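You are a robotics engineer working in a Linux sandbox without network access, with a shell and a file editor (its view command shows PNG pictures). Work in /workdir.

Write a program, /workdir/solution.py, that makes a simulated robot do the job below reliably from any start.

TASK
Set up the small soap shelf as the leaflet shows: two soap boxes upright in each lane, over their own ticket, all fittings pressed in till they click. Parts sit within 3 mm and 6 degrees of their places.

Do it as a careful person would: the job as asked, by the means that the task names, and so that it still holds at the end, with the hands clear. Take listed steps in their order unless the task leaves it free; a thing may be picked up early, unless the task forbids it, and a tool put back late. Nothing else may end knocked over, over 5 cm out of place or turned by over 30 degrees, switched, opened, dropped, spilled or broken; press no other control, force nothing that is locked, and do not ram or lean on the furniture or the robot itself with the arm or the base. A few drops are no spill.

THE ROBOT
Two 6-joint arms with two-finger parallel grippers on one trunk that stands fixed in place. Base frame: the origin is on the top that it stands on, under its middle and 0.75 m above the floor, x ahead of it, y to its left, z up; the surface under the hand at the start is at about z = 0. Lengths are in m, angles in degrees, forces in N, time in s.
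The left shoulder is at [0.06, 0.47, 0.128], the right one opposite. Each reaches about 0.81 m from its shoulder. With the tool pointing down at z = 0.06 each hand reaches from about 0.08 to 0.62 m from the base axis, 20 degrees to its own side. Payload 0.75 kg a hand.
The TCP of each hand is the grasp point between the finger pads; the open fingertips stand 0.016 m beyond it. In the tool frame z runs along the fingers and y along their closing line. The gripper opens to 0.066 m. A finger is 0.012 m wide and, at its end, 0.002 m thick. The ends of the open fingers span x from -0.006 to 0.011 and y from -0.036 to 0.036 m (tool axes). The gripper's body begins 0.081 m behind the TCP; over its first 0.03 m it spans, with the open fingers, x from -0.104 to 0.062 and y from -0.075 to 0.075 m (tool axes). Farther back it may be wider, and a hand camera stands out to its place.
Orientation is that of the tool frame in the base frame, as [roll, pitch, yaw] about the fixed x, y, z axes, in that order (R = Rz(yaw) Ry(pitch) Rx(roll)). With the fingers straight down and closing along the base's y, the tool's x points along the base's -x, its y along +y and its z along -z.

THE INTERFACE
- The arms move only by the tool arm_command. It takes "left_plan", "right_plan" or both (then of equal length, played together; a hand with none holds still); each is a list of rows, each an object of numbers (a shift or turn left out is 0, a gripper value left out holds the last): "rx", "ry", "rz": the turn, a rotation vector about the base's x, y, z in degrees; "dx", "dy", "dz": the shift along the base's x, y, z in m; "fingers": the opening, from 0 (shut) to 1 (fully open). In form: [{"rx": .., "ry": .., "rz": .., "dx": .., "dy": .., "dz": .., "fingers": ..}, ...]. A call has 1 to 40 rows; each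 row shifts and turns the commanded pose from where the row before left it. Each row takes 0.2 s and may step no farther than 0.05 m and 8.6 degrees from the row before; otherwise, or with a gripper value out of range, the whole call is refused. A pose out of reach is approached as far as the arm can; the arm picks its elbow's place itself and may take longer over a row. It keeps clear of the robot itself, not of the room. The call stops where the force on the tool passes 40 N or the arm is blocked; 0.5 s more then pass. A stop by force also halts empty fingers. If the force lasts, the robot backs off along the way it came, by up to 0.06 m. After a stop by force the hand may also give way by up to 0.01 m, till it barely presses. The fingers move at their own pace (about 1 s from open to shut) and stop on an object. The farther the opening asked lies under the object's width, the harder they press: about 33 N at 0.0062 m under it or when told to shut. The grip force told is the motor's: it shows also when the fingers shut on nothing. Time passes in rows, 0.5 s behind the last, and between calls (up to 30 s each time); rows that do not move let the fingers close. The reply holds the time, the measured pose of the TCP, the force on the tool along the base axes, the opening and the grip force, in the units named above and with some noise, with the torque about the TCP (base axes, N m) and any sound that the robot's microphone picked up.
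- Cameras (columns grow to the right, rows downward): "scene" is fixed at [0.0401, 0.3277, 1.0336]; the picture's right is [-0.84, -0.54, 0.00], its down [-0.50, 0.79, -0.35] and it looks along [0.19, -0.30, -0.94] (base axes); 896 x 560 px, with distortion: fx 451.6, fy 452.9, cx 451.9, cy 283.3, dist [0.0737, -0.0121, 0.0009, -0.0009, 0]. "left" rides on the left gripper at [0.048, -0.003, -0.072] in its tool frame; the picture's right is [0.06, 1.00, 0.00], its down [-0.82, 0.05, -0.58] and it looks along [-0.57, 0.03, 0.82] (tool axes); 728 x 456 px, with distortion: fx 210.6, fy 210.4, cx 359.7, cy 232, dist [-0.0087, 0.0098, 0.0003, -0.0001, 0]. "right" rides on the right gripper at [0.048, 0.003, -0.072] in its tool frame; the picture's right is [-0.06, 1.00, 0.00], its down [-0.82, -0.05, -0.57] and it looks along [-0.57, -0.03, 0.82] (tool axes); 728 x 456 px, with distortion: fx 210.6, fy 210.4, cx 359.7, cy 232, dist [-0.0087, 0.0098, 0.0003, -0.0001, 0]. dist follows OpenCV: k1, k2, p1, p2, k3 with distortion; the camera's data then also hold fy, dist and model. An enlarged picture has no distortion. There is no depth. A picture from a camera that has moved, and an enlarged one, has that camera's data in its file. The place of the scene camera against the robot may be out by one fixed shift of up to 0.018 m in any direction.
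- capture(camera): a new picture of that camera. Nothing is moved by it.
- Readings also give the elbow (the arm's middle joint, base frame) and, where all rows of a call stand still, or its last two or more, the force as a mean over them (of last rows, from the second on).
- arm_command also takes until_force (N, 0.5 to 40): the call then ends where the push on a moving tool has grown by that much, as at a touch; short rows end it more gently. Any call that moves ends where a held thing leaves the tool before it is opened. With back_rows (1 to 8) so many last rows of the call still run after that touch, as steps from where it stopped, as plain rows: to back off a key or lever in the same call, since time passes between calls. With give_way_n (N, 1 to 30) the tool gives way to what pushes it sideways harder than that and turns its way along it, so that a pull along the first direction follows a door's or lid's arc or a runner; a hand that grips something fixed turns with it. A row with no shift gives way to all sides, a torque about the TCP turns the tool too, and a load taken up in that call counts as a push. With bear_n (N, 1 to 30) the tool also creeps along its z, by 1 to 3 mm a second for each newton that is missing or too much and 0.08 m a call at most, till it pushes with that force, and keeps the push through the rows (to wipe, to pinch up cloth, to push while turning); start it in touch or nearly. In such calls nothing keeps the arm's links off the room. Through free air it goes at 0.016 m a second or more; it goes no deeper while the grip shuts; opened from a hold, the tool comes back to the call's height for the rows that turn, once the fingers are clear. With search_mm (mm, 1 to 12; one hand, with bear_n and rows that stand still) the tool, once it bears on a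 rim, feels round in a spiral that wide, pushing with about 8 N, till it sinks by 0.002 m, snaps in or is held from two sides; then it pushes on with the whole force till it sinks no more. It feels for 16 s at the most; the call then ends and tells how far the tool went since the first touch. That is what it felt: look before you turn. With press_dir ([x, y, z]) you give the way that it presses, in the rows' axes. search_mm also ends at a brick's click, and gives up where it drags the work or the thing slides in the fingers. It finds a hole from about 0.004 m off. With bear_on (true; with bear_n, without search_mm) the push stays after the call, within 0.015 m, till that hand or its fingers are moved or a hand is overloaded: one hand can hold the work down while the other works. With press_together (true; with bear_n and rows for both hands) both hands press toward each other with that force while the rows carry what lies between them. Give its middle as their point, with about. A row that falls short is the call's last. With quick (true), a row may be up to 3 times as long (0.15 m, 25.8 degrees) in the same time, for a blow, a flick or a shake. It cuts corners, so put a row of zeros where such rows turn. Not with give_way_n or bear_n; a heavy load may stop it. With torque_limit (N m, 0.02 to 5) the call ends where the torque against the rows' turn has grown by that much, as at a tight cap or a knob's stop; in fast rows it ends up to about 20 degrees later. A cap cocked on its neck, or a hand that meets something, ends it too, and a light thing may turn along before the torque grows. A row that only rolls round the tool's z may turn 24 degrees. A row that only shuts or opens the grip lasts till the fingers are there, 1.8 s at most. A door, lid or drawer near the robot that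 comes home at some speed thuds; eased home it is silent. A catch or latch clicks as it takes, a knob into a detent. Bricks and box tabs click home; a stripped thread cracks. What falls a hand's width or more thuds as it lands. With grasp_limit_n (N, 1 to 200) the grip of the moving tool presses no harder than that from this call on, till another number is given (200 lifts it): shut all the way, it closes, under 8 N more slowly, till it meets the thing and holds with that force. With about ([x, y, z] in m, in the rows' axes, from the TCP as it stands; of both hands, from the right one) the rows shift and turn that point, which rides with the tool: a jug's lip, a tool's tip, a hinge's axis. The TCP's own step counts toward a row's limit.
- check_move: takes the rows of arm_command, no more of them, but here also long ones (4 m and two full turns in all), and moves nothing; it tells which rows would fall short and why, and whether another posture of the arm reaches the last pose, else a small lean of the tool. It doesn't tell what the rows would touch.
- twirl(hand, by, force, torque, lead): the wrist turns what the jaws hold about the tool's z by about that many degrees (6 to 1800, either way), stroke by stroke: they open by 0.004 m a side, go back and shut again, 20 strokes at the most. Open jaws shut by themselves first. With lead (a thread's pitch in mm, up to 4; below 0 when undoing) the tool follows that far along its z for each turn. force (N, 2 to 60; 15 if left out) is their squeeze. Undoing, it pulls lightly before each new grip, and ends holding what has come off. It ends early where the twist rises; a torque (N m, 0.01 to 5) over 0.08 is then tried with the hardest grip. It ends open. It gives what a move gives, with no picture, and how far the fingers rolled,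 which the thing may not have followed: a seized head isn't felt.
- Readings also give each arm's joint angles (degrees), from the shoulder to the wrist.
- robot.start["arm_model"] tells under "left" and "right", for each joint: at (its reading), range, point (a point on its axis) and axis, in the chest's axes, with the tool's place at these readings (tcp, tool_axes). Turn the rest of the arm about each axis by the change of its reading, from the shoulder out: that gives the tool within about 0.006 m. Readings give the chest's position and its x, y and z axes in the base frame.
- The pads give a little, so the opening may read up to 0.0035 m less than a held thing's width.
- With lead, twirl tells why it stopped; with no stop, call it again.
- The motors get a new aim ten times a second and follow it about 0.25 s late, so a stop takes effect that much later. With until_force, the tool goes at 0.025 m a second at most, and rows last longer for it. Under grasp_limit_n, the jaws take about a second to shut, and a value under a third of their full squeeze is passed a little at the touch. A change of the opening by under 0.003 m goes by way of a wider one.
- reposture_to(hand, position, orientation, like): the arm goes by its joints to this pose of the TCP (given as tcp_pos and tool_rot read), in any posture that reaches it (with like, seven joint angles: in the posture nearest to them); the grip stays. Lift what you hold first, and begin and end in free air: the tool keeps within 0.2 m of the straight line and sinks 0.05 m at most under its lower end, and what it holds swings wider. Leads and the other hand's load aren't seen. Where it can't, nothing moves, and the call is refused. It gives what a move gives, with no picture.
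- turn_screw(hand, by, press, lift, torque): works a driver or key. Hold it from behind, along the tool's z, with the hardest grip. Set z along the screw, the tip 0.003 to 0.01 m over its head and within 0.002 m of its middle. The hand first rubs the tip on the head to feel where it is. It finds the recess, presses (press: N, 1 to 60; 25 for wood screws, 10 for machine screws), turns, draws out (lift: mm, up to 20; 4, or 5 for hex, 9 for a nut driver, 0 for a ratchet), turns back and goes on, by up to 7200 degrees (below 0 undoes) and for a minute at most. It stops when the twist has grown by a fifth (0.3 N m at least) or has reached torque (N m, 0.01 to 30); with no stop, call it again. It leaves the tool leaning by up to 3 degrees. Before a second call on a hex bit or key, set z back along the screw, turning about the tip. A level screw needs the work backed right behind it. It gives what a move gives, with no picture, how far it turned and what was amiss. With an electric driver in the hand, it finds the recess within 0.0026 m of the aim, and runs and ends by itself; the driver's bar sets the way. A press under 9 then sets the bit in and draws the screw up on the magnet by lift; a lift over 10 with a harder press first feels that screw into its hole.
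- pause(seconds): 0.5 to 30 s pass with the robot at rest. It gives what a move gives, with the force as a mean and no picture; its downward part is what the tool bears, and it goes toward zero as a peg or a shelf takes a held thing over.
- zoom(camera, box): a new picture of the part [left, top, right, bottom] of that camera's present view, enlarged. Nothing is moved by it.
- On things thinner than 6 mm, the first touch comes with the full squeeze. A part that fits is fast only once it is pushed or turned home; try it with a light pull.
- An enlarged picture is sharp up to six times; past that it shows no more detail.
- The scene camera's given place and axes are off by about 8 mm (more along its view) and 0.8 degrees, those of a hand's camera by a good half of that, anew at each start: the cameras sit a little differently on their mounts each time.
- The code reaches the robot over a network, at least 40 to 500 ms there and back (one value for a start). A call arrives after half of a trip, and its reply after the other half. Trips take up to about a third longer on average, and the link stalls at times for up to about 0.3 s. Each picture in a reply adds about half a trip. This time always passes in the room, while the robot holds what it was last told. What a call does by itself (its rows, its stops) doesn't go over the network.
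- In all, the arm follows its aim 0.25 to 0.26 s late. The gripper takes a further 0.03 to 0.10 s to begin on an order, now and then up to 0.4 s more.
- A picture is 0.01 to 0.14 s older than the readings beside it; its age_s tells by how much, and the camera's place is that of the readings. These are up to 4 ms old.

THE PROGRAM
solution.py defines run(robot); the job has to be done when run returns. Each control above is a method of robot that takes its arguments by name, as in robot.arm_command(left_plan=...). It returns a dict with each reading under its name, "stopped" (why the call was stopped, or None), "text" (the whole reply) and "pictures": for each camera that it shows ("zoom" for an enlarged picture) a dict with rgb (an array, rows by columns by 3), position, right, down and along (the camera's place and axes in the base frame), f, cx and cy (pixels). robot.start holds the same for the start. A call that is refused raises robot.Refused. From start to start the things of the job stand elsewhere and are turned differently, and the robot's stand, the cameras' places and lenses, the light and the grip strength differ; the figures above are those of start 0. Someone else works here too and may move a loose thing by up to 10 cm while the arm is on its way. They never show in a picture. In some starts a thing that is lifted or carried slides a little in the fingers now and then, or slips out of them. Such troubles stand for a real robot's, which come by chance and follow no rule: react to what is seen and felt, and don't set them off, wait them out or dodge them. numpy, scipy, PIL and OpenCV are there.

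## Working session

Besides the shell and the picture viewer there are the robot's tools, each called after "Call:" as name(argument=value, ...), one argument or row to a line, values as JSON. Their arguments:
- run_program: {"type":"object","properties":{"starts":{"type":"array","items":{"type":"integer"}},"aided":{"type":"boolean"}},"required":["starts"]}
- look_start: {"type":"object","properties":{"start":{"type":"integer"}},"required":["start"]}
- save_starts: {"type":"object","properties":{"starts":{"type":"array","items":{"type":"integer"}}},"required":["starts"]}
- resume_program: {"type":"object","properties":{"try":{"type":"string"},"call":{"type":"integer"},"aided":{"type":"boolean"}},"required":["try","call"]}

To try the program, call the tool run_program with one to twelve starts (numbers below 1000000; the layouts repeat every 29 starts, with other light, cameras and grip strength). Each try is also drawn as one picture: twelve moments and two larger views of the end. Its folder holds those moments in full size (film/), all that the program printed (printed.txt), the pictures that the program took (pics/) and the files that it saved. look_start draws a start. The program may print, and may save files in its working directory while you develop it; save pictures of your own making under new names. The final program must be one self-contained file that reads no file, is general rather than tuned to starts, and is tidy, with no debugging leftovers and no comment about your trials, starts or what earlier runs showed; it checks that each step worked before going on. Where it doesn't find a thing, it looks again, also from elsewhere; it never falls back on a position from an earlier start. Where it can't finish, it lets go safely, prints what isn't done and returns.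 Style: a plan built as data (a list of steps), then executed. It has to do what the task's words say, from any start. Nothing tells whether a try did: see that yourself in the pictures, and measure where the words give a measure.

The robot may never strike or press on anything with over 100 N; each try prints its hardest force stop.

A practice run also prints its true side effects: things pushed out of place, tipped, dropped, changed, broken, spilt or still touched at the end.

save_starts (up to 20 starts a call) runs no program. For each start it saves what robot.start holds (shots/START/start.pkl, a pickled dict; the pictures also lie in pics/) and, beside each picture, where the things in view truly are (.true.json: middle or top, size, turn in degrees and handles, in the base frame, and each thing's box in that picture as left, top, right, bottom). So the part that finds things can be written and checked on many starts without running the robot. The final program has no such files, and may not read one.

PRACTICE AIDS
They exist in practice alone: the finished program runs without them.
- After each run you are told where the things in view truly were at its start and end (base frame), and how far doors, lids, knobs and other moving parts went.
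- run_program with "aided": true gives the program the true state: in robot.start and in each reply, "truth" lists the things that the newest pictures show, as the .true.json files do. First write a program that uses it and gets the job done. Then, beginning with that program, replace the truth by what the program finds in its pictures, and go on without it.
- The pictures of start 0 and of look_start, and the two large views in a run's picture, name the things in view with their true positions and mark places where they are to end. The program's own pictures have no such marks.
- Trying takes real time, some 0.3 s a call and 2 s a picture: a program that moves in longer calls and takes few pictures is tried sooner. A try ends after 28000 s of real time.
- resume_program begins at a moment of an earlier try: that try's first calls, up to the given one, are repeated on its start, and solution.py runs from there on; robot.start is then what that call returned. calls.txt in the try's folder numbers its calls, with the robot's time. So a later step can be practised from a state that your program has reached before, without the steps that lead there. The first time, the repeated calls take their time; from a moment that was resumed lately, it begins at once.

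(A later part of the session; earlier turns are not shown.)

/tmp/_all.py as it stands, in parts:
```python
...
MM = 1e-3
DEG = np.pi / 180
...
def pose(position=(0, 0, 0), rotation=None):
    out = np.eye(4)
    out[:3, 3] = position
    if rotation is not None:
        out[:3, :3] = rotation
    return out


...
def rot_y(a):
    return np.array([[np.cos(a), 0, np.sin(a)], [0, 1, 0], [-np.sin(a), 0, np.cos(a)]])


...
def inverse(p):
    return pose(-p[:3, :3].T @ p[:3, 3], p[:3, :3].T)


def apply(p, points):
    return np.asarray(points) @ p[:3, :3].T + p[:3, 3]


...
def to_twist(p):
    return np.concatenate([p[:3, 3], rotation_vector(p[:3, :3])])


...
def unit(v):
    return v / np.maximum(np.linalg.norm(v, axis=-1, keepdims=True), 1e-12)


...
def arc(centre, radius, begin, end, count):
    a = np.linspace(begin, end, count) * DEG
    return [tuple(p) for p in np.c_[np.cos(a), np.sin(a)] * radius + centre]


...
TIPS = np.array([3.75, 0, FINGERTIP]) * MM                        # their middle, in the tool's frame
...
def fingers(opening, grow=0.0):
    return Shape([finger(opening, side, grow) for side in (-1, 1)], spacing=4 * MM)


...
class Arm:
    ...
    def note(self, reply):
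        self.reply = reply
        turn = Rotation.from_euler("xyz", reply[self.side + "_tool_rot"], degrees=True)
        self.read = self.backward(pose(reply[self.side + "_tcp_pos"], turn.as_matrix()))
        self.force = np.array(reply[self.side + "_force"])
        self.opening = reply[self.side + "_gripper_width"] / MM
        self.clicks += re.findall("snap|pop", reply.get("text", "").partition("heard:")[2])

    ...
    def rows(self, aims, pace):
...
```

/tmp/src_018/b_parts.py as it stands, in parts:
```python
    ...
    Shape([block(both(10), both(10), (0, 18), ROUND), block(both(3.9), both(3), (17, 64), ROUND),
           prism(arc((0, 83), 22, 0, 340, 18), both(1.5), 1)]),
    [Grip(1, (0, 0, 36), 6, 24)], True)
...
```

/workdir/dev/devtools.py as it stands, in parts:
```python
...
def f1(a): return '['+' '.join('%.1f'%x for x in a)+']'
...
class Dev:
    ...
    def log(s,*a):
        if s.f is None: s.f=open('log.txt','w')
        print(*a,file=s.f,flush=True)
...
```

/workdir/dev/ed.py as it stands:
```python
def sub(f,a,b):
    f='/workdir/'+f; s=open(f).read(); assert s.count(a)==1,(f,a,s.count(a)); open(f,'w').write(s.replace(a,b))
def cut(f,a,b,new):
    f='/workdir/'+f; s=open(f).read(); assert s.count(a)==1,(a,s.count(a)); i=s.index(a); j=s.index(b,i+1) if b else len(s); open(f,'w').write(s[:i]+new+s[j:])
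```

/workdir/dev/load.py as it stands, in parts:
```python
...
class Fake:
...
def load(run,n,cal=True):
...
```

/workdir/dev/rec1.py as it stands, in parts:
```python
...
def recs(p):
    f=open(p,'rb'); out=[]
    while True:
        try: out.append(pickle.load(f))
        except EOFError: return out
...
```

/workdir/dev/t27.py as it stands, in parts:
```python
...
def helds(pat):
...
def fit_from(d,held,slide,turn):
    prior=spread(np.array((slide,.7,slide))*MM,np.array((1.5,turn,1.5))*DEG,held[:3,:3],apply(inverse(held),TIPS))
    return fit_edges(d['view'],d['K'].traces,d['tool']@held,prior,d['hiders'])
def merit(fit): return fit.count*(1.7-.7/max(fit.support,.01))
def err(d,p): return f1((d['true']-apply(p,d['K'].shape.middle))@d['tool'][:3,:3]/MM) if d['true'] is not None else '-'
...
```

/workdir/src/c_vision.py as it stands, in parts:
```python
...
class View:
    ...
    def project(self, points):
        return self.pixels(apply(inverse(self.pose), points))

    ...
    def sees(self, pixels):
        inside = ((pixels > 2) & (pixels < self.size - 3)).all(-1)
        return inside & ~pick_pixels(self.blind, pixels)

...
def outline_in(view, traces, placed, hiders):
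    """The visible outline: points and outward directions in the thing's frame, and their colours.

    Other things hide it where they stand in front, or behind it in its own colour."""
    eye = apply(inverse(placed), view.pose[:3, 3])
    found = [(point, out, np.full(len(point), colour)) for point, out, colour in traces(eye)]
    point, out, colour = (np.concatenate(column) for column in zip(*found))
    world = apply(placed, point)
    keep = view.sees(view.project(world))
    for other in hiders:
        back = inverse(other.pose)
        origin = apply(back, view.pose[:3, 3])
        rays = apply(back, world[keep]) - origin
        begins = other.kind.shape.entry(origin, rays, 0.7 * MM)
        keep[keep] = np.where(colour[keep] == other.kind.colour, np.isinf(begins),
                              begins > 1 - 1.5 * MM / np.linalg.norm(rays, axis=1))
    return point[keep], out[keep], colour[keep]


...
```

```bash
cd /workdir/dev; cat load.py; echo ----; cat t27.py; echo ----; cat t34.py; echo ----; cat t15.py; echo ---; cat t14.py; ls ../runs | tail -20
```

```text
from core import *
import json,os
from PIL import Image
class Fake:
    def __init__(s,start): s.start=start
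def pic(path):
    d=json.load(open(path+'.json')); d['rgb']=np.array(Image.open(path+'.png').convert('RGB')); return d
def load(run,n,cal=True):
    st=pickle.load(open(f'/workdir/shots/{n}/start.pkl','rb'))
    arms=[Arm(Fake(st),s) for s in('left','right')]
    base=None
    if cal:
        base,c=pickle.load(open(run+'/cal.pkl','rb'))[:2]
        for a,cc in zip(arms,c): a.offsets,a.mount,a.gains=cc
    views=[]
    for f in sorted(glob.glob(run+'/pics/*.json')):
        b=os.path.basename(f)[:-5]
        if b.startswith('000') or 'scene' in b or 'true' in b: continue
        a=arms[0] if 'left' in b else arms[1]
        v=View(pic(f[:-5]),a.gains if a.gains is not None else (1,1,1)); v.read=a.backward(v.pose@inverse(a.given_mount)); v.arm=a; v.opening=66; v.name=b; a.locate(v); views.append(v)
    return arms,base,views
def truth(n):
    out={}
    for c in('scene','left','right'):
        d=json.load(open(f'/workdir/shots/{n}/pics/000_{c}.true.json'))
        for t in d['things']: out[(t['name'],tuple(t['centre']))]=t
    return list(out.values())
----
from t23 import *
def helds(pat):
  for run in sorted(glob.glob(pat)):
    tb=None; ns=sorted(int(f.split('state')[1][:-4]) for f in glob.glob(run+'/state*.pkl'))
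    for f in sorted(glob.glob(run+'/held*.pkl'),key=lambda f:int(f.split('held')[1][:-4])):
        d=held(f); n=int(f.split('held')[1][:-4]); T=d['truth'] or []; T=T['things'] if isinstance(T,dict) else T
        for t in T:
            if 'base' in t['name']: tb=flat(*t['centre'][:2],t['yaw']*DEG)
        st=pickle.load(open(f'{run}/state{max(k for k in ns if k<n)}.pkl','rb'))
        d['hiders']=[t for t in (Thing(KIND[k],p,ft) for k,p,ft in st['things'] if ft or k!=d['kind']) if np.linalg.norm(t.middle-d['tool'][:3,3])<.3]
        d['true']=None
        if tb is not None:
            m=apply(d['tool']@d['pose'],d['K'].shape.middle)
            for t in T:
                c=apply(d['base']@inverse(tb),t['centre'])
                if d['kind'].split()[-1] in t['name'] and np.linalg.norm(m-c)<.02: d['true']=c
        yield d
from t18 import held
def fit_from(d,held,slide,turn):
    prior=spread(np.array((slide,.7,slide))*MM,np.array((1.5,turn,1.5))*DEG,held[:3,:3],apply(inverse(held),TIPS))
    return fit_edges(d['view'],d['K'].traces,d['tool']@held,prior,d['hiders'])
def merit(fit): return fit.count*(1.7-.7/max(fit.support,.01))
def err(d,p): return f1((d['true']-apply(p,d['K'].shape.middle))@d['tool'][:3,:3]/MM) if d['true'] is not None else '-'
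if __name__=='__main__':
  by={}
  for d in helds(sys.argv[1]):
    a=fit_from(d,d['pose'],.9,2); by.setdefault(d['kind'].split()[-1],[]).append(a.support)
    if a.support<.85:
        b=max((fit_from(d,pose(TIPS+(x*MM,0,z*MM),rot_y(t*DEG))@pose(-TIPS)@d['pose'],4,8) for x,z,t in itertools.product((0,-6,6),(0,7),(0,-10,10))),key=merit)
        mv=to_twist(inverse(d['tool']@d['pose']@pose(d['K'].shape.middle))@b.pose@pose(d['K'].shape.middle))
        print(d['f'][1:],d['kind'],'prior',err(d,d['tool']@d['pose']),'| tight %.2f %d'%(a.support,a.count),err(d,a.pose),'| slid %.2f %d'%(b.support,b.count),err(d,b.pose),'moved %.1f %.1f'%(np.linalg.norm(mv[:3])/MM,np.linalg.norm(mv[3:])/DEG),'TAKEN' if merit(b)>merit(a)+.25*b.count else '')
  for k,x in by.items(): print(k,len(x),np.percentile(x,[0,10,50]))
----
from t27 import *
import re
g=lambda l:[np.array(x.split(),float) for x in re.findall(r'\[(.*?)\]',l)]
def events(pat):
  for run in sorted(glob.glob(pat)):
    H=list(helds(run)); L=open(run+'/log.txt').read().split('\n'); k=-1; ns=sorted(int(f.split('state')[1][:-4]) for f in glob.glob(run+'/state*.pkl'))
    for i,l in enumerate(L):
        if l.startswith('  held'): k+=1
        if l.startswith('  base'): b=g(l)[0]
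        if ': snap' in l and len(g(L[i+1]))==3 and 'box' not in H[k]['kind']:
            d=H[k]; n=int(d['f'].split('held')[1][:-4]); st=pickle.load(open(f'{run}/state{max(k for k in ns if k<n)}.pkl','rb')); d['done']=st['done']; d['e']=(g(L[i+1])[0]+b[:3])[:2]; yield d
def measure(d,reaches,parts,prior=(.8,.3)):
    v,base=d['view'],d['base']; empty=[s.place[:2]+s.slot for i,s in enumerate(PLAN) if s.slot and i not in d['done']]
    near=d['hiders']+[Thing(d['K'],d['tool']@d['pose'])]; found=[outline_in(v,base_traces(empty),base,near)]
    for t in near:
        if t.fitted and t.kind.name.split()[-1] in parts:
            p,o,c=outline_in(v,t.kind.traces,t.pose,[x for x in near if x is not t]); r=inverse(base)@t.pose; found.append((apply(r,p),o@r[:3,:3].T,c))
    f=fit_edges(v,lambda eye:found,base,spread(prior[0]*MM,prior[1]*DEG,about=apply(inverse(base),v.pose[:3,3])),(),reaches)
    at=pose(apply(inverse(base),d['tool'][:3,3])*(1,1,0)+(0,0,.02)); return tw(base@at,f.pose@at)[:2],f.support
E=list(events('/workdir/runs/01[78]_*')); K=np.array([d['kind'].split()[-1] for d in E]); e0=np.array([d['e'] for d in E])
A=('divider','fence','stop','ticket')
for reaches,parts,prior in(((3,2,1.2,.8),(),(.8,.3)),((1.5,1,.8),(),(.8,.3)),((3,2,1.2,.8),A,(.8,.3)),((1.5,1,.8),A,(.8,.3)),((2,1.2,.8),A[1:3],(.8,.3)),((2,1.2,.8),A,(.5,.15))):
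    r=[measure(d,reaches,parts,prior) for d in E]; e=e0-np.array([x[0] for x in r])
    print(reaches,parts,prior,'rms',np.sqrt((e**2).mean(0)),{k:(np.sqrt((e[K==k]**2).mean(0)).round(2).tolist(),abs(e[K==k]).max().round(1).item()) for k in sorted(set(K.tolist()))},np.percentile([x[1] for x in r],[0,10,50]),flush=True)
----
from rec1 import *
run=sys.argv[1]; lo,hi=int(sys.argv[2]),int(sys.argv[3])
for n,k,kw,r,aims,dt in recs(run+'/rec.pkl'):
    if lo<=n<=hi:
        if k!='arm_command': print(n,k); continue
        side='left' if 'left_plan' in kw else 'right'; rows=kw[side+'_plan']
        d=np.array([[row.get(x,0) for x in('dx','dy','dz','rx','ry','rz')] for row in rows]).sum(0)*[1e3,1e3,1e3,1,1,1]
        print(n,side,len(rows),d,[row['fingers'] for row in rows if 'fingers' in row],'tcp',np.array(r[side+'_tcp_pos'])*1e3,'F',r[side+'_force'],'open %.1f'%(r[side+'_gripper_width']*1e3),'t',r['t'])
---
from w import *
import sys,time
from t11 import world_of
def sim(W,arms,tag):
    out=[]; t00=time.process_time()
    def do(m):
        T0=m.thing.pose@m.hold.tool; ld=(m.thing.kind.shape,inverse(m.hold.tool)); note=''
        try:
            h=(m.hold.grip.width,m.thing,inverse(m.hold.tool)); a,b=climb(W,m.arm,m.take[0],*h),climb(W,m.arm,m.way[0]@m.hold.tool,*h); route(W,m.arm,a[-1],b[-1],*h)
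        except Trouble as e: note=' ROUTE '+str(e)
        s=f'{m.thing.kind.name}:{m.arm.side[0]}{slant(m.take[-1])}/{slant(m.way[-1]@m.hold.tool)}{"" if m.step else " RELAY"+f1(m.thing.middle[:2]/MM)+f1(m.way[-1][:2,3]/MM)}{note}'
        m.thing.pose=m.way[-1]
        if m.step: m.thing.fitted=True; m.thing.pose=W.base@m.step.seat
        return s
    for k in range(5):
        m=early_move(W,arms)
        if not m: break
        out.append('EARLY '+do(m))
    for step in PLAN:
        for k in range(5):
            t0=time.process_time()
            try: m=next_move(W,arms,step)
            except Trouble as e: out.append(f'FAIL {step}'); break
            dt=time.process_time()-t0; s=do(m)
            if not m.step or 'ROUTE' in s or dt>8: out.append(s+f' {dt:.0f}s')
            if m.step: break
    print(tag,f'{time.process_time()-t00:.0f}s',out,flush=True)
if __name__=='__main__':
    for x in sys.argv[1:]:
        if x.isdigit():
            run=f'/workdir/runs/010_start{x}'; arms,base,views=load(run,int(x)); sim(world_of(run,base),arms,x)
        else:
            job=state(x,int(x.split('start')[1].split('/')[0])); sim(job.world,job.arms,x)
010_start0
010_start15
010_start16
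010_start17
010_start2
010_start9
011_start0
012_start3
013_start3
014_start3
015_start3
016_start3
017_start0
017_start1
017_start2
017_start4
018_start3
018_start5
018_start6
018_start7
```

```bash
cd /workdir/dev; cat > /tmp/e1.py <<'E'
import sys; sys.path.insert(0,'/workdir/dev')
from ed import *
sub('src/c_vision.py','''    keep = view.sees(view.project(world))
''','''    keep = view.sees(view.project(world)) & (np.linalg.norm(point - eye, axis=1) > 55 * MM)
''')
sub('src/b_parts.py','arc((0, 83), 22, 0, 340, 18)','arc((0, 82.5), 21.6, 0, 340, 18)')
E
python3 /tmp/e1.py; cat core.py; cat > t36.py <<'E'
from t27 import *
def hyp(d,down,turn):
    g=d['tool'][:3,:3].T@(0,0,-1.0); g=unit(g*(1,0,1))
    return pose(TIPS+g*down*MM,rot_y(turn*DEG))@pose(-TIPS)@d['pose']
by={}
for d in helds(sys.argv[1]):
    a=fit_from(d,d['pose'],.9,2); by.setdefault(d['kind'].split()[-1],[]).append(a.support)
    if a.support<.88:
        b=max((fit_from(d,hyp(d,x,t),2,4) for x,t in itertools.product((0,4,9),(0,-8,8))),key=merit)
        mv=to_twist(inverse(d['tool']@d['pose']@pose(d['K'].shape.middle))@b.pose@pose(d['K'].shape.middle))
        print(d['f'][1:],d['kind'],'prior',err(d,d['tool']@d['pose']),'| tight %.2f %d'%(a.support,a.count),err(d,a.pose),'| slid %.2f %d'%(b.support,b.count),err(d,b.pose),'moved %.1f %.1f'%(np.linalg.norm(mv[:3])/MM,np.linalg.norm(mv[3:])/DEG),'gain %.2f'%((merit(b)-merit(a))/max(b.count,1)),'TAKEN' if b.support>.88 and merit(b)>merit(a)+.2*b.count else '')
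for k,x in by.items(): print(k,len(x),np.percentile(x,[0,10,50]))
E
time python3 t36.py '/workdir/runs/01[78]_*'
```

```text
import glob,pickle,sys
_src=''.join(open(f).read()+'\n\n' for f in sorted(glob.glob('/workdir/src/[a-z]_*.py')))
open('/tmp/_all.py','w').write(_src)
exec(compile(_src,'/tmp/_all.py','exec'))
np.set_printoptions(precision=2,suppress=True,linewidth=200)
def draw(view,traces,placed,hiders=(),img=None,col=(255,255,0),k=2,gain=1.3):
    if img is None:
        img=np.clip(view.rgb*gain,0,255).astype('u1'); img[view.blind]=img[view.blind]//2+np.uint8([40,0,0]); img=cv2.resize(img,None,fx=k,fy=k,interpolation=cv2.INTER_CUBIC)
    p,o,c=outline_in(view,traces,placed,hiders)
    for u in view.project(apply(placed,p)):
        cv2.circle(img,tuple(np.int32(((u+.5)*k-.5)*16)),14,col,-1,cv2.LINE_AA,4)
    return img
017_start0/held92.pkl divider prior [2.3 1.2 -0.3] | tight 0.83 108 [2.8 0.6 -0.4] | slid 0.76 124 [2.4 0.5 -3.5] moved 3.2 1.4 gain 0.03 
017_start0/held111.pkl divider prior [1.8 0.8 -0.1] | tight 0.61 101 [1.8 1.4 -0.1] | slid 0.82 134 [1.4 0.0 -2.8] moved 2.8 0.4 gain 0.43 
017_start0/held134.pkl divider prior [0.2 0.0 -0.7] | tight 0.82 124 [-0.8 -0.0 -0.7] | slid 0.85 126 [-1.3 0.0 -1.9] moved 1.9 1.2 gain 0.04 
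017_start0/held175.pkl divider prior [0.4 0.7 4.0] | tight 0.73 102 [-0.4 0.6 3.6] | slid 0.81 112 [-0.9 0.7 -0.2] moved 4.4 0.4 gain 0.16 
017_start0/held207.pkl front fence prior [1.8 -0.4 -0.7] | tight 0.57 41 [1.9 -0.8 -0.7] | slid 0.71 50 [2.8 -0.7 -0.3] moved 1.1 3.3 gain 0.33 
017_start0/held231.pkl front fence prior [1.5 -0.3 0.7] | tight 0.65 47 [1.5 -0.6 0.7] | slid 0.70 44 [1.4 -0.8 -2.8] moved 3.5 7.3 gain 0.03 
017_start0/held253.pkl front fence prior - | tight 0.68 47 - | slid 0.66 49 - moved 3.3 8.3 gain -0.00 
017_start0/held342.pkl lavender box prior [2.3 -1.3 5.8] | tight 0.59 53 [1.3 -1.1 5.0] | slid 0.96 88 [1.3 -1.1 -1.1] moved 7.0 2.2 gain 0.66 TAKEN
017_start0/held361.pkl lavender box prior [-0.7 -0.3 3.8] | tight 0.81 74 [0.1 -0.4 1.6] | slid 0.97 88 [1.4 -0.2 -0.7] moved 5.0 0.5 gain 0.27 TAKEN
017_start0/held550.pkl lavender ticket prior [0.4 -0.8 -0.7] | tight 0.74 57 [0.1 -0.6 -0.9] | slid 0.82 65 [1.8 -1.3 -4.7] moved 4.3 5.2 gain 0.19 
017_start0/held622.pkl flag prior - | tight 0.79 53 - | slid 1.00 63 - moved 4.6 3.9 gain 0.31 TAKEN
017_start1/held92.pkl divider prior [-1.6 1.0 -0.4] | tight 0.78 112 [-1.8 0.8 -0.4] | slid 0.79 114 [-2.0 0.7 -1.3] moved 1.0 0.9 gain 0.02 
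017_start1/held135.pkl divider prior [0.2 0.6 0.1] | tight 0.76 115 [-0.4 1.2 0.2] | slid 0.76 115 [-0.4 1.2 0.1] moved 0.8 1.3 gain 0.00 
017_start1/held180.pkl divider prior [-1.2 1.4 3.2] | tight 0.85 132 [-1.1 1.3 2.8] | slid 0.93 141 [-1.9 1.5 -1.5] moved 4.8 1.1 gain 0.12 
017_start1/held202.pkl front fence prior - | tight 0.71 54 - | slid 0.74 57 - moved 3.5 2.9 gain 0.08 
017_start1/held222.pkl front fence prior [1.8 1.0 -2.7] | tight 0.79 60 [1.3 1.0 -2.7] | slid 0.81 57 [1.3 1.0 -2.9] moved 0.6 2.1 gain -0.02 
017_start1/held243.pkl front fence prior [1.2 0.2 -1.0] | tight 0.79 57 [0.6 0.1 -1.4] | slid 0.83 63 [1.0 0.0 -3.8] moved 2.8 1.1 gain 0.12 
017_start1/held264.pkl lavender box prior [0.4 1.0 -1.8] | tight 0.85 146 [-0.2 1.0 -0.6] | slid 0.92 157 [-0.4 0.9 -0.4] moved 1.6 0.3 gain 0.12 
017_start1/held361.pkl olive box prior [-0.1 -0.2 0.0] | tight 0.86 76 [0.2 -0.3 -1.0] | slid 0.90 79 [0.3 -0.3 -1.3] moved 1.3 1.9 gain 0.06 
017_start1/held509.pkl olive ticket prior - | tight 0.82 42 - | slid 1.00 56 - moved 6.7 10.8 gain 0.36 TAKEN
017_start1/held565.pkl flag prior - | tight 0.87 78 - | slid 0.91 83 - moved 3.2 1.3 gain 0.09 
017_start1/held581.pkl flag prior - | tight 0.17 9 - | slid 0.85 64 - moved 2.9 9.9 gain 1.23 
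017_start1/held584.pkl flag prior - | tight 0.82 63 - | slid 0.88 70 - moved 3.8 4.5 gain 0.14 
017_start2/held152.pkl divider prior [2.0 0.5 0.1] | tight 0.84 127 [2.0 0.6 0.3] | slid 0.87 129 [2.8 0.6 -1.5] moved 1.7 1.4 gain 0.04 
017_start2/held195.pkl front fence prior [-1.4 0.0 4.1] | tight 0.81 48 [-1.7 0.3 3.7] | slid 0.98 64 [0.1 0.1 -3.7] moved 7.9 6.2 gain 0.36 TAKEN
017_start2/held236.pkl front fence prior [0.4 -0.9 0.3] | tight 0.84 62 [0.3 -0.7 0.0] | slid 0.89 65 [0.8 -0.8 -3.6] moved 3.9 1.2 gain 0.09 
017_start2/held431.pkl back stop prior - | tight 0.87 122 - | slid 0.88 121 - moved 2.0 2.0 gain -0.00 
017_start4/held92.pkl divider prior [-1.6 0.1 0.4] | tight 0.76 115 [-1.8 -0.1 0.4] | slid 0.78 119 [-1.8 -0.1 -0.2] moved 0.7 0.4 gain 0.05 
017_start4/held111.pkl divider prior [-0.2 -0.6 -0.3] | tight 0.84 128 [-0.6 -0.7 -0.3] | slid 0.87 134 [-1.0 -0.7 -1.9] moved 1.8 1.0 gain 0.07 
017_start4/held132.pkl divider prior [-0.1 0.6 -1.0] | tight 0.68 86 [-0.1 1.7 -0.8] | slid 0.93 107 [-0.0 1.8 -0.1] moved 1.5 3.8 gain 0.41 TAKEN
017_start4/held177.pkl front fence prior - | tight 0.86 62 - | slid 0.88 67 - moved 4.1 7.3 gain 0.09 
017_start4/held198.pkl front fence prior [1.0 0.4 -2.8] | tight 0.81 58 [1.6 0.4 -2.7] | slid 0.82 60 [1.4 0.4 -2.0] moved 0.9 1.6 gain 0.04 
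017_start4/held236.pkl front fence prior [0.1 -0.1 -1.1] | tight 0.65 52 [1.2 -0.1 -0.9] | slid 0.71 56 [1.7 -0.1 -1.9] moved 1.8 1.5 gain 0.13 
017_start4/held302.pkl olive box prior [0.2 0.5 -3.1] | tight 0.86 149 [-0.0 0.3 -1.9] | slid 0.87 150 [-0.2 0.3 -1.1] moved 2.0 0.9 gain 0.02 
017_start4/held376.pkl lavender box prior [0.6 0.5 -1.7] | tight 0.81 95 [-0.3 0.2 -0.9] | slid 0.83 98 [-0.5 0.3 -0.3] moved 1.7 0.8 gain 0.04 
017_start4/held442.pkl orange box prior [0.5 -0.4 -2.2] | tight 0.86 102 [0.6 -1.6 -0.8] | slid 0.92 108 [0.4 -1.7 -0.0] moved 2.5 0.3 gain 0.10 
017_start4/held556.pkl lavender ticket prior [0.3 0.2 -0.5] | tight 0.74 56 [0.1 0.1 -0.9] | slid 0.82 63 [1.2 0.1 -4.0] moved 3.6 3.7 gain 0.18 
017_start4/held615.pkl orange ticket prior - | tight 0.83 10 - | slid 0.94 15 - moved 1.7 7.7 gain 0.38 TAKEN
017_start4/held635.pkl flag prior - | tight 0.65 56 - | slid 0.66 59 - moved 2.2 3.6 gain 0.05 
018_start3/held92.pkl divider prior [-0.4 0.7 -1.3] | tight 0.79 92 [-0.3 0.8 -1.0] | slid 0.76 94 [0.8 0.8 -8.9] moved 7.7 6.3 gain -0.01 
018_start3/held110.pkl divider prior [-0.6 0.0 -0.8] | tight 0.73 84 [-0.6 0.0 -0.8] | slid 0.81 99 [0.4 0.1 -8.4] moved 7.7 6.0 gain 0.21 
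018_start3/held127.pkl divider prior [0.4 0.6 -0.4] | tight 0.87 102 [0.5 0.7 -0.2] | slid 0.89 103 [0.4 0.7 -3.1] moved 2.6 2.3 gain 0.02 
018_start3/held163.pkl front fence prior [-0.3 -0.3 0.4] | tight 0.80 53 [0.2 -0.2 0.1] | slid 0.85 57 [0.5 -0.1 -0.9] moved 1.5 2.3 gain 0.11 
018_start3/held180.pkl front fence prior [0.7 -0.5 1.5] | tight 0.78 58 [0.7 -0.3 1.4] | slid 0.83 59 [1.5 -0.3 0.6] moved 1.3 3.8 gain 0.06 
018_start3/held197.pkl front fence prior - | tight 0.84 57 - | slid 0.85 71 - moved 1.7 5.1 gain 0.18 
018_start3/held467.pkl olive ticket prior - | tight 0.76 62 - | slid 0.78 63 - moved 1.9 1.9 gain 0.04 
018_start3/held502.pkl orange ticket prior - | tight 0.61 51 - | slid 0.62 55 - moved 3.1 3.9 gain 0.07 
018_start3/held505.pkl orange ticket prior - | tight 0.58 55 - | slid 0.69 66 - moved 3.0 3.1 gain 0.28 
018_start3/held508.pkl orange ticket prior - | tight 0.68 62 - | slid 0.69 66 - moved 0.2 2.0 gain 0.06 
018_start3/held529.pkl flag prior - | tight 0.72 67 - | slid 0.87 80 - moved 7.3 3.1 gain 0.28 
018_start5/held92.pkl divider prior [-1.0 -1.0 0.3] | tight 0.76 102 [-0.4 -0.9 0.2] | slid 0.76 102 [-0.4 -0.9 0.1] moved 0.7 0.6 gain 0.00 
018_start5/held110.pkl divider prior [-1.1 -0.5 0.3] | tight 0.80 106 [-1.3 -0.5 0.3] | slid 0.86 115 [-0.6 -0.5 -7.2] moved 7.5 2.8 gain 0.13 
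018_start5/held129.pkl divider prior [-0.7 -0.8 -0.1] | tight 0.79 106 [-1.4 -0.7 -0.4] | slid 0.78 104 [-1.4 -0.7 -0.7] moved 0.9 0.5 gain -0.03 
018_start5/held186.pkl front fence prior [-0.2 0.8 0.7] | tight 0.76 52 [0.0 1.1 0.6] | slid 0.86 68 [1.7 1.0 -3.6] moved 4.7 6.1 gain 0.29 
018_start5/held203.pkl front fence prior - | tight 0.80 55 - | slid 0.77 63 - moved 1.8 5.7 gain 0.07 
018_start5/held223.pkl front fence prior [-0.1 1.2 -0.9] | tight 0.74 64 [0.5 1.3 -1.1] | slid 0.79 69 [1.2 1.3 -1.7] moved 1.5 2.0 gain 0.11 
018_start5/held226.pkl front fence prior [1.6 1.7 -6.1] | tight 0.59 49 [1.5 1.8 -6.1] | slid 0.68 58 [1.4 1.7 -5.8] moved 0.3 0.5 gain 0.24 
018_start5/held229.pkl front fence prior [1.9 1.2 -1.8] | tight 0.66 47 [1.9 1.3 -1.7] | slid 0.64 54 [2.1 0.9 -5.1] moved 3.3 7.8 gain 0.05 
018_start5/held274.pkl olive box prior [-0.0 0.9 0.2] | tight 0.84 87 [0.5 0.9 -0.0] | slid 0.84 87 [0.7 0.9 -0.6] moved 1.1 1.0 gain 0.00 
018_start5/held298.pkl orange box prior [-0.9 0.3 1.9] | tight 0.81 140 [-1.1 0.5 0.8] | slid 0.87 152 [-0.8 0.5 -1.0] moved 2.8 0.3 gain 0.13 
018_start5/held545.pkl lavender ticket prior [-0.4 1.4 -1.0] | tight 0.83 63 [-0.9 1.4 -1.8] | slid 0.85 67 [-0.3 1.3 -3.8] moved 2.7 3.9 gain 0.07 
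018_start5/held619.pkl olive ticket prior - | tight 0.84 73 - | slid 0.81 74 - moved 4.1 1.0 gain -0.01 
018_start5/held659.pkl orange ticket prior - | tight 0.81 42 - | slid 0.98 57 - moved 6.3 11.0 gain 0.37 TAKEN
018_start5/held703.pkl flag prior - | tight 0.75 55 - | slid 0.92 95 - moved 7.8 1.7 gain 0.49 TAKEN
018_start6/held148.pkl divider prior [0.7 0.6 -1.0] | tight 0.72 71 [1.1 0.8 -0.4] | slid 0.71 71 [1.6 1.4 0.6] moved 2.0 6.3 gain -0.01 
018_start6/held202.pkl front fence prior [1.0 1.3 -1.2] | tight 0.78 57 [0.8 1.2 -1.3] | slid 0.79 58 [2.3 0.7 -8.1] moved 7.0 2.0 gain 0.03 
018_start6/held220.pkl front fence prior [0.5 0.2 -3.4] | tight 0.85 62 [1.2 -0.0 -3.3] | slid 0.88 64 [1.3 -0.0 -3.4] moved 0.8 1.1 gain 0.05 
018_start6/held607.pkl olive ticket prior - | tight 0.81 44 - | slid 0.98 57 - moved 3.4 5.4 gain 0.34 TAKEN
018_start6/held610.pkl olive ticket prior - | tight 0.82 75 - | slid 0.84 76 - moved 0.2 1.8 gain 0.02 
018_start6/held675.pkl flag prior - | tight 0.79 68 - | slid 0.84 71 - moved 3.4 2.2 gain 0.08 
018_start7/held178.pkl front fence prior [0.6 -0.2 0.6] | tight 0.84 59 [1.3 0.3 0.5] | slid 0.84 65 [2.0 0.3 0.0] moved 1.5 4.4 gain 0.08 
018_start7/held213.pkl front fence prior - | tight 0.69 53 - | slid 0.78 61 - moved 4.0 2.1 gain 0.21 
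018_start7/held445.pkl olive box prior [-0.4 -0.3 -1.3] | tight 0.87 72 [-0.0 -0.4 -0.8] | slid 0.89 75 [0.1 -0.4 0.5] moved 1.8 3.9 gain 0.06 
018_start7/held466.pkl orange box prior [-0.2 0.1 -0.1] | tight 0.83 98 [-0.7 0.0 -0.4] | slid 0.85 99 [-1.2 -0.6 0.1] moved 1.3 2.0 gain 0.02 
018_start7/held553.pkl back stop prior [-0.1 0.0 -1.3] | tight 0.81 48 [-0.4 0.2 -1.5] | slid 0.86 51 [0.6 0.2 -3.3] moved 2.1 1.3 gain 0.10 
018_start7/held654.pkl flag prior - | tight 0.79 53 - | slid 0.92 90 - moved 6.1 1.0 gain 0.46 TAKEN
divider 37 [0.61 0.73 0.89]
fence 27 [0.57 0.65 0.79]
box 60 [0.59 0.85 0.95]
stop 36 [0.81 0.93 0.96]
ticket 37 [0.58 0.74 0.96]
flag 15 [0.17 0.68 0.82]
real	0m25.442s
user	0m23.509s
sys	0m0.829s
```

```bash
cd /workdir/dev; cat rec1.py; cat > t37.py <<'E'
from rec1 import *
from devtools import *
for run in sorted(glob.glob(sys.argv[1])):
    R=list(recs(run+'/rec.pkl')); L=open(run+'/log.txt').read().split('\n')
    ns=sorted(int(f.split('state')[1][:-4]) for f in glob.glob(run+'/state*.pkl'))
    pops=[int(l.split()[2]) for l in L if '>> call' in l and 'pop' in l]
    st=pickle.load(open(f'/workdir/shots/0/start.pkl','rb')); arms={s:Arm(Fake(st),s) for s in('left','right')}
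    for i,(n,k,kw,r,aims,dt) in enumerate(R):
        if k!='arm_command': continue
        side='left' if 'left_plan' in kw else 'right'; rows=kw[side+'_plan']
        if len(rows)==1 and abs(rows[0].get('fingers',9)*66-14)<.01:
            d=pickle.load(open(f'{run}/state{max(k for k in ns if k<n)}.pkl','rb')); a=arms[side]; a.offsets=d['arms'][side=='right'][0]
            T=[];F=[]
            for j in(i-2,i-1,i,i+1):
                a.note(R[j][3]); T.append(a.tool); F.append(a.force@d['base'][:3,:3])
                if j==i: q=a.joints
            seat=min((d['base']@s.seat for s in PLAN if s.kind is STOP),key=lambda p:np.linalg.norm(p[:3,3]-T[0][:3,3]))
            rel=[inverse(seat)@t for t in T]
            print(run[-10:],n,side[0],'POP' if any(n-1<=p<=n+1 for p in pops) else '   ','elbow %.0f'%(q[2]/DEG),'z axis',f1(rel[1][:3,2]*10),'tips',[f1(apply(t,TIPS)/MM) for t in rel],'gap %.1f'%(gap((fingers(14),rel[2]),(STOP.shape,np.eye(4)))/MM),'F',f1(F[0]),f1(F[1]),f1(F[2]))
E
python3 t37.py '/workdir/runs/01[78]_*'
```

```text
from load import *
import sys
def recs(p):
    f=open(p,'rb'); out=[]
    while True:
        try: out.append(pickle.load(f))
        except EOFError: return out
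def replay(run,start):
    st=pickle.load(open(f'/workdir/shots/{start}/start.pkl','rb'))
    return st,recs(run+'/rec.pkl')
if __name__=='__main__':
    st,R=replay('/workdir/runs/013_start3',3)
    arms=[Arm(Fake(st),s) for s in('left','right')]
    a=arms[1]
    for n,k,kw,r,aims,dt in R:
        if k!='arm_command' or 'right_plan' not in kw: continue
        q0=a.read.copy(); aim0,slack0=aims[1]
        T=a.forward(aim0)
        for row in kw['right_plan']:
            T=pose(T[:3,3]+[row.get(x,0) for x in('dx','dy','dz')],cv2.Rodrigues(np.array([row.get(x,0.) for x in('rx','ry','rz')])*DEG)[0]@T[:3,:3])
        aim1=a.backward(T); a.note(r)
        print(n,len(kw['right_plan']),'daim',(aim1-aim0)/DEG,'dread',(a.read-q0)/DEG,'aim-read',(aim1-a.read)/DEG,'F',r['right_force'],'z %.1f'%(r['right_tcp_pos'][2]*1e3))
017_start0 451 l     elbow 65 z axis [-0.0 0.1 -10.0] tips ['[0.4 8.3 27.5]', '[0.6 8.5 27.2]', '[0.3 8.8 27.4]', '[0.8 7.9 74.8]'] gap 4.5 F [2.7 4.1 5.1] [1.4 0.6 -5.1] [-0.4 0.9 -0.1]
017_start0 494 r     elbow 47 z axis [0.1 -0.6 -10.0] tips ['[0.8 7.3 28.0]', '[1.0 7.4 28.2]', '[0.7 7.7 28.2]', '[-0.9 7.4 75.5]'] gap 4.2 F [-12.3 7.9 14.8] [7.6 -6.4 -10.0] [-2.9 1.5 0.5]
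017_start0 536 r     elbow 79 z axis [-0.0 0.0 -10.0] tips ['[0.8 7.0 24.7]', '[0.9 7.1 24.9]', '[0.9 7.1 24.9]', '[0.0 6.7 74.2]'] gap 4.0 F [-0.6 2.8 8.1] [-3.0 1.6 -0.9] [-1.7 1.6 -0.4]
017_start1 413 l     elbow 72 z axis [-0.1 0.0 -10.0] tips ['[-0.5 6.2 27.5]', '[-0.6 6.2 27.6]', '[-0.6 6.3 27.8]', '[1.9 7.7 75.0]'] gap 4.3 F [2.9 5.2 14.3] [3.2 2.8 1.2] [0.8 -0.1 -0.1]
017_start1 434 l     elbow 42 z axis [-0.0 -0.0 -10.0] tips ['[-0.4 7.4 27.3]', '[-0.4 7.4 27.6]', '[-0.7 7.9 25.2]', '[-2.3 6.3 71.8]'] gap 4.2 F [5.3 4.3 11.5] [-0.2 -0.6 1.6] [0.3 1.0 -0.6]
017_start1 470 r     elbow 47 z axis [-0.0 -0.5 -10.0] tips ['[-0.1 5.5 26.9]', '[-0.0 5.6 27.1]', '[-0.2 5.5 27.3]', '[-1.0 6.1 73.5]'] gap 4.8 F [-3.8 3.9 12.6] [1.1 0.2 -2.9] [0.0 -0.5 -1.9]
017_start2 418 l     elbow 60 z axis [0.0 -0.4 -10.0] tips ['[0.5 5.4 26.7]', '[0.5 5.4 27.0]', '[0.8 4.8 27.2]', '[-0.1 6.4 75.9]'] gap 4.2 F [0.2 3.0 9.9] [0.6 -1.4 -5.8] [1.4 -3.3 -2.3]
017_start2 443 l POP elbow 65 z axis [-0.0 -0.4 -10.0] tips ['[0.5 6.5 27.4]', '[0.1 6.3 28.8]', '[0.2 7.6 28.8]', '[0.0 8.7 78.5]'] gap 4.8 F [-0.3 3.2 7.3] [-0.1 -3.2 -1.2] [0.4 5.2 0.3]
017_start2 464 l POP elbow 91 z axis [0.0 3.4 -9.4] tips ['[0.3 6.9 33.2]', '[0.1 6.9 33.4]', '[0.3 6.8 33.5]', '[-1.0 8.0 79.8]'] gap -2.2 F [2.7 15.9 11.0] [0.7 2.1 -4.3] [-0.2 0.8 -0.9]
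017_start4 480 l     elbow 70 z axis [0.0 0.1 -10.0] tips ['[-0.8 6.0 29.7]', '[-0.7 6.0 29.6]', '[-0.7 5.8 29.6]', '[-1.3 6.0 75.0]'] gap 4.3 F [4.1 5.6 12.1] [3.8 3.8 2.0] [2.8 1.5 -0.4]
017_start4 504 l     elbow 50 z axis [0.1 1.0 -10.0] tips ['[-1.9 7.2 27.0]', '[-1.6 7.2 26.9]', '[-2.2 6.7 27.0]', '[-0.1 8.2 77.6]'] gap 2.4 F [4.0 8.5 -0.2] [2.7 3.4 -4.3] [-1.4 -0.9 -1.5]
017_start4 542 r     elbow 50 z axis [-0.3 2.6 -9.7] tips ['[0.1 8.8 36.5]', '[-0.0 8.6 36.6]', '[-0.1 8.2 36.9]', '[0.5 9.1 82.2]'] gap 2.4 F [-3.8 5.5 12.1] [1.7 -1.0 -6.1] [2.4 -2.5 -1.5]
018_start3 369 l     elbow 74 z axis [-0.0 -0.1 -10.0] tips ['[0.7 5.7 28.6]', '[0.6 5.7 28.6]', '[-0.0 5.2 24.8]', '[-1.1 5.8 74.1]'] gap 3.9 F [5.0 5.9 14.1] [-0.5 1.4 9.2] [-0.8 -0.1 2.5]
018_start3 388 l     elbow 46 z axis [0.1 -0.7 -10.0] tips ['[0.4 6.6 28.5]', '[0.4 6.5 28.4]', '[-0.7 6.0 27.7]', '[-1.8 4.9 73.9]'] gap 3.3 F [14.1 9.8 5.4] [8.6 6.4 4.1] [3.0 3.0 0.7]
018_start3 424 r     elbow 48 z axis [-0.1 0.9 -10.0] tips ['[1.5 6.1 28.1]', '[1.4 5.9 28.1]', '[1.4 4.5 27.3]', '[1.9 5.0 73.2]'] gap 1.1 F [-0.5 2.6 -4.7] [2.3 0.5 -2.1] [-3.6 3.4 0.5]
018_start5 419 l     elbow 69 z axis [-0.0 -1.0 -9.9] tips ['[-0.7 4.4 28.3]', '[-0.7 4.4 28.3]', '[-1.0 4.1 26.8]', '[0.7 4.6 77.8]'] gap 4.0 F [0.5 -1.2 8.0] [-1.3 -2.6 3.9] [-1.2 -1.4 0.3]
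018_start5 440 l     elbow 51 z axis [0.0 0.1 -10.0] tips ['[-1.3 4.3 28.5]', '[-0.9 4.6 28.0]', '[-1.5 3.9 26.0]', '[1.1 4.5 74.1]'] gap 2.5 F [7.4 7.1 5.2] [6.1 5.2 8.2] [1.2 2.3 2.2]
018_start5 483 r POP elbow 52 z axis [-0.2 0.9 -10.0] tips ['[0.8 4.1 25.9]', '[0.4 4.4 25.4]', '[2.4 2.6 22.2]', '[-0.4 6.6 76.9]'] gap -2.4 F [-11.5 11.9 8.1] [-8.8 9.4 9.9] [-1.8 2.4 3.4]
018_start5 514 r     elbow 51 z axis [-0.2 1.0 -9.9] tips ['[0.7 6.8 31.7]', '[0.6 6.8 31.6]', '[1.9 4.7 29.1]', '[-0.8 7.7 81.0]'] gap 1.4 F [-11.7 11.9 5.5] [-7.9 8.6 6.4] [-1.0 1.6 0.8]
018_start6 452 l     elbow 68 z axis [0.0 0.1 -10.0] tips ['[-0.7 4.9 26.8]', '[-0.6 4.9 26.7]', '[-1.7 3.8 25.4]', '[1.0 6.3 75.8]'] gap 2.1 F [6.5 9.4 -2.2] [6.8 8.8 5.3] [4.5 4.7 0.9]
018_start6 474 l POP elbow 44 z axis [-0.0 0.7 -10.0] tips ['[-1.0 8.7 33.9]', '[-0.8 8.5 33.9]', '[-1.7 6.0 30.1]', '[-1.2 6.3 81.7]'] gap 0.3 F [-3.8 0.3 4.8] [8.4 6.7 12.8] [-3.3 -1.5 1.5]
018_start6 505 l POP elbow 43 z axis [-0.0 0.8 -10.0] tips ['[-1.3 5.0 28.0]', '[-1.1 5.2 27.6]', '[-1.6 2.8 22.7]', '[-1.2 5.4 74.1]'] gap -1.3 F [-3.0 0.8 1.6] [-1.8 0.2 1.1] [-6.8 -4.8 -0.6]
018_start6 537 l     elbow 43 z axis [-0.1 0.8 -10.0] tips ['[-0.7 5.4 28.6]', '[-0.7 5.4 28.6]', '[-0.3 4.1 28.3]', '[-0.4 3.7 75.1]'] gap 1.0 F [10.8 11.6 4.1] [3.9 6.2 1.1] [2.9 2.1 0.5]
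018_start6 577 r     elbow 48 z axis [-0.3 1.6 -9.9] tips ['[2.4 6.8 35.3]', '[2.0 7.0 35.4]', '[1.9 4.5 33.2]', '[2.3 5.1 81.9]'] gap 0.6 F [-12.3 16.5 11.0] [1.4 0.8 0.7] [-1.2 1.4 0.2]
018_start7 494 l     elbow 98 z axis [0.0 0.0 -10.0] tips ['[-0.4 5.0 28.7]', '[-0.4 5.1 28.7]', '[-0.4 5.5 28.7]', '[-0.6 3.4 74.0]'] gap 4.3 F [-0.5 0.4 12.1] [3.0 3.2 10.0] [-1.6 0.7 0.0]
018_start7 511 l     elbow 73 z axis [-0.0 -0.0 -10.0] tips ['[-0.4 6.4 27.8]', '[-0.5 6.5 27.8]', '[-0.5 6.6 27.7]', '[0.2 7.0 74.5]'] gap 4.5 F [2.2 1.1 13.2] [-3.4 -0.8 6.1] [1.7 0.9 0.1]
018_start7 567 l     elbow 36 z axis [0.1 1.4 -9.9] tips ['[-1.0 9.0 35.4]', '[-0.6 9.0 35.3]', '[-1.3 8.7 36.6]', '[-1.9 7.9 82.2]'] gap 2.9 F [10.0 7.2 6.8] [-3.7 -0.9 3.2] [-10.1 -1.9 -2.5]
```

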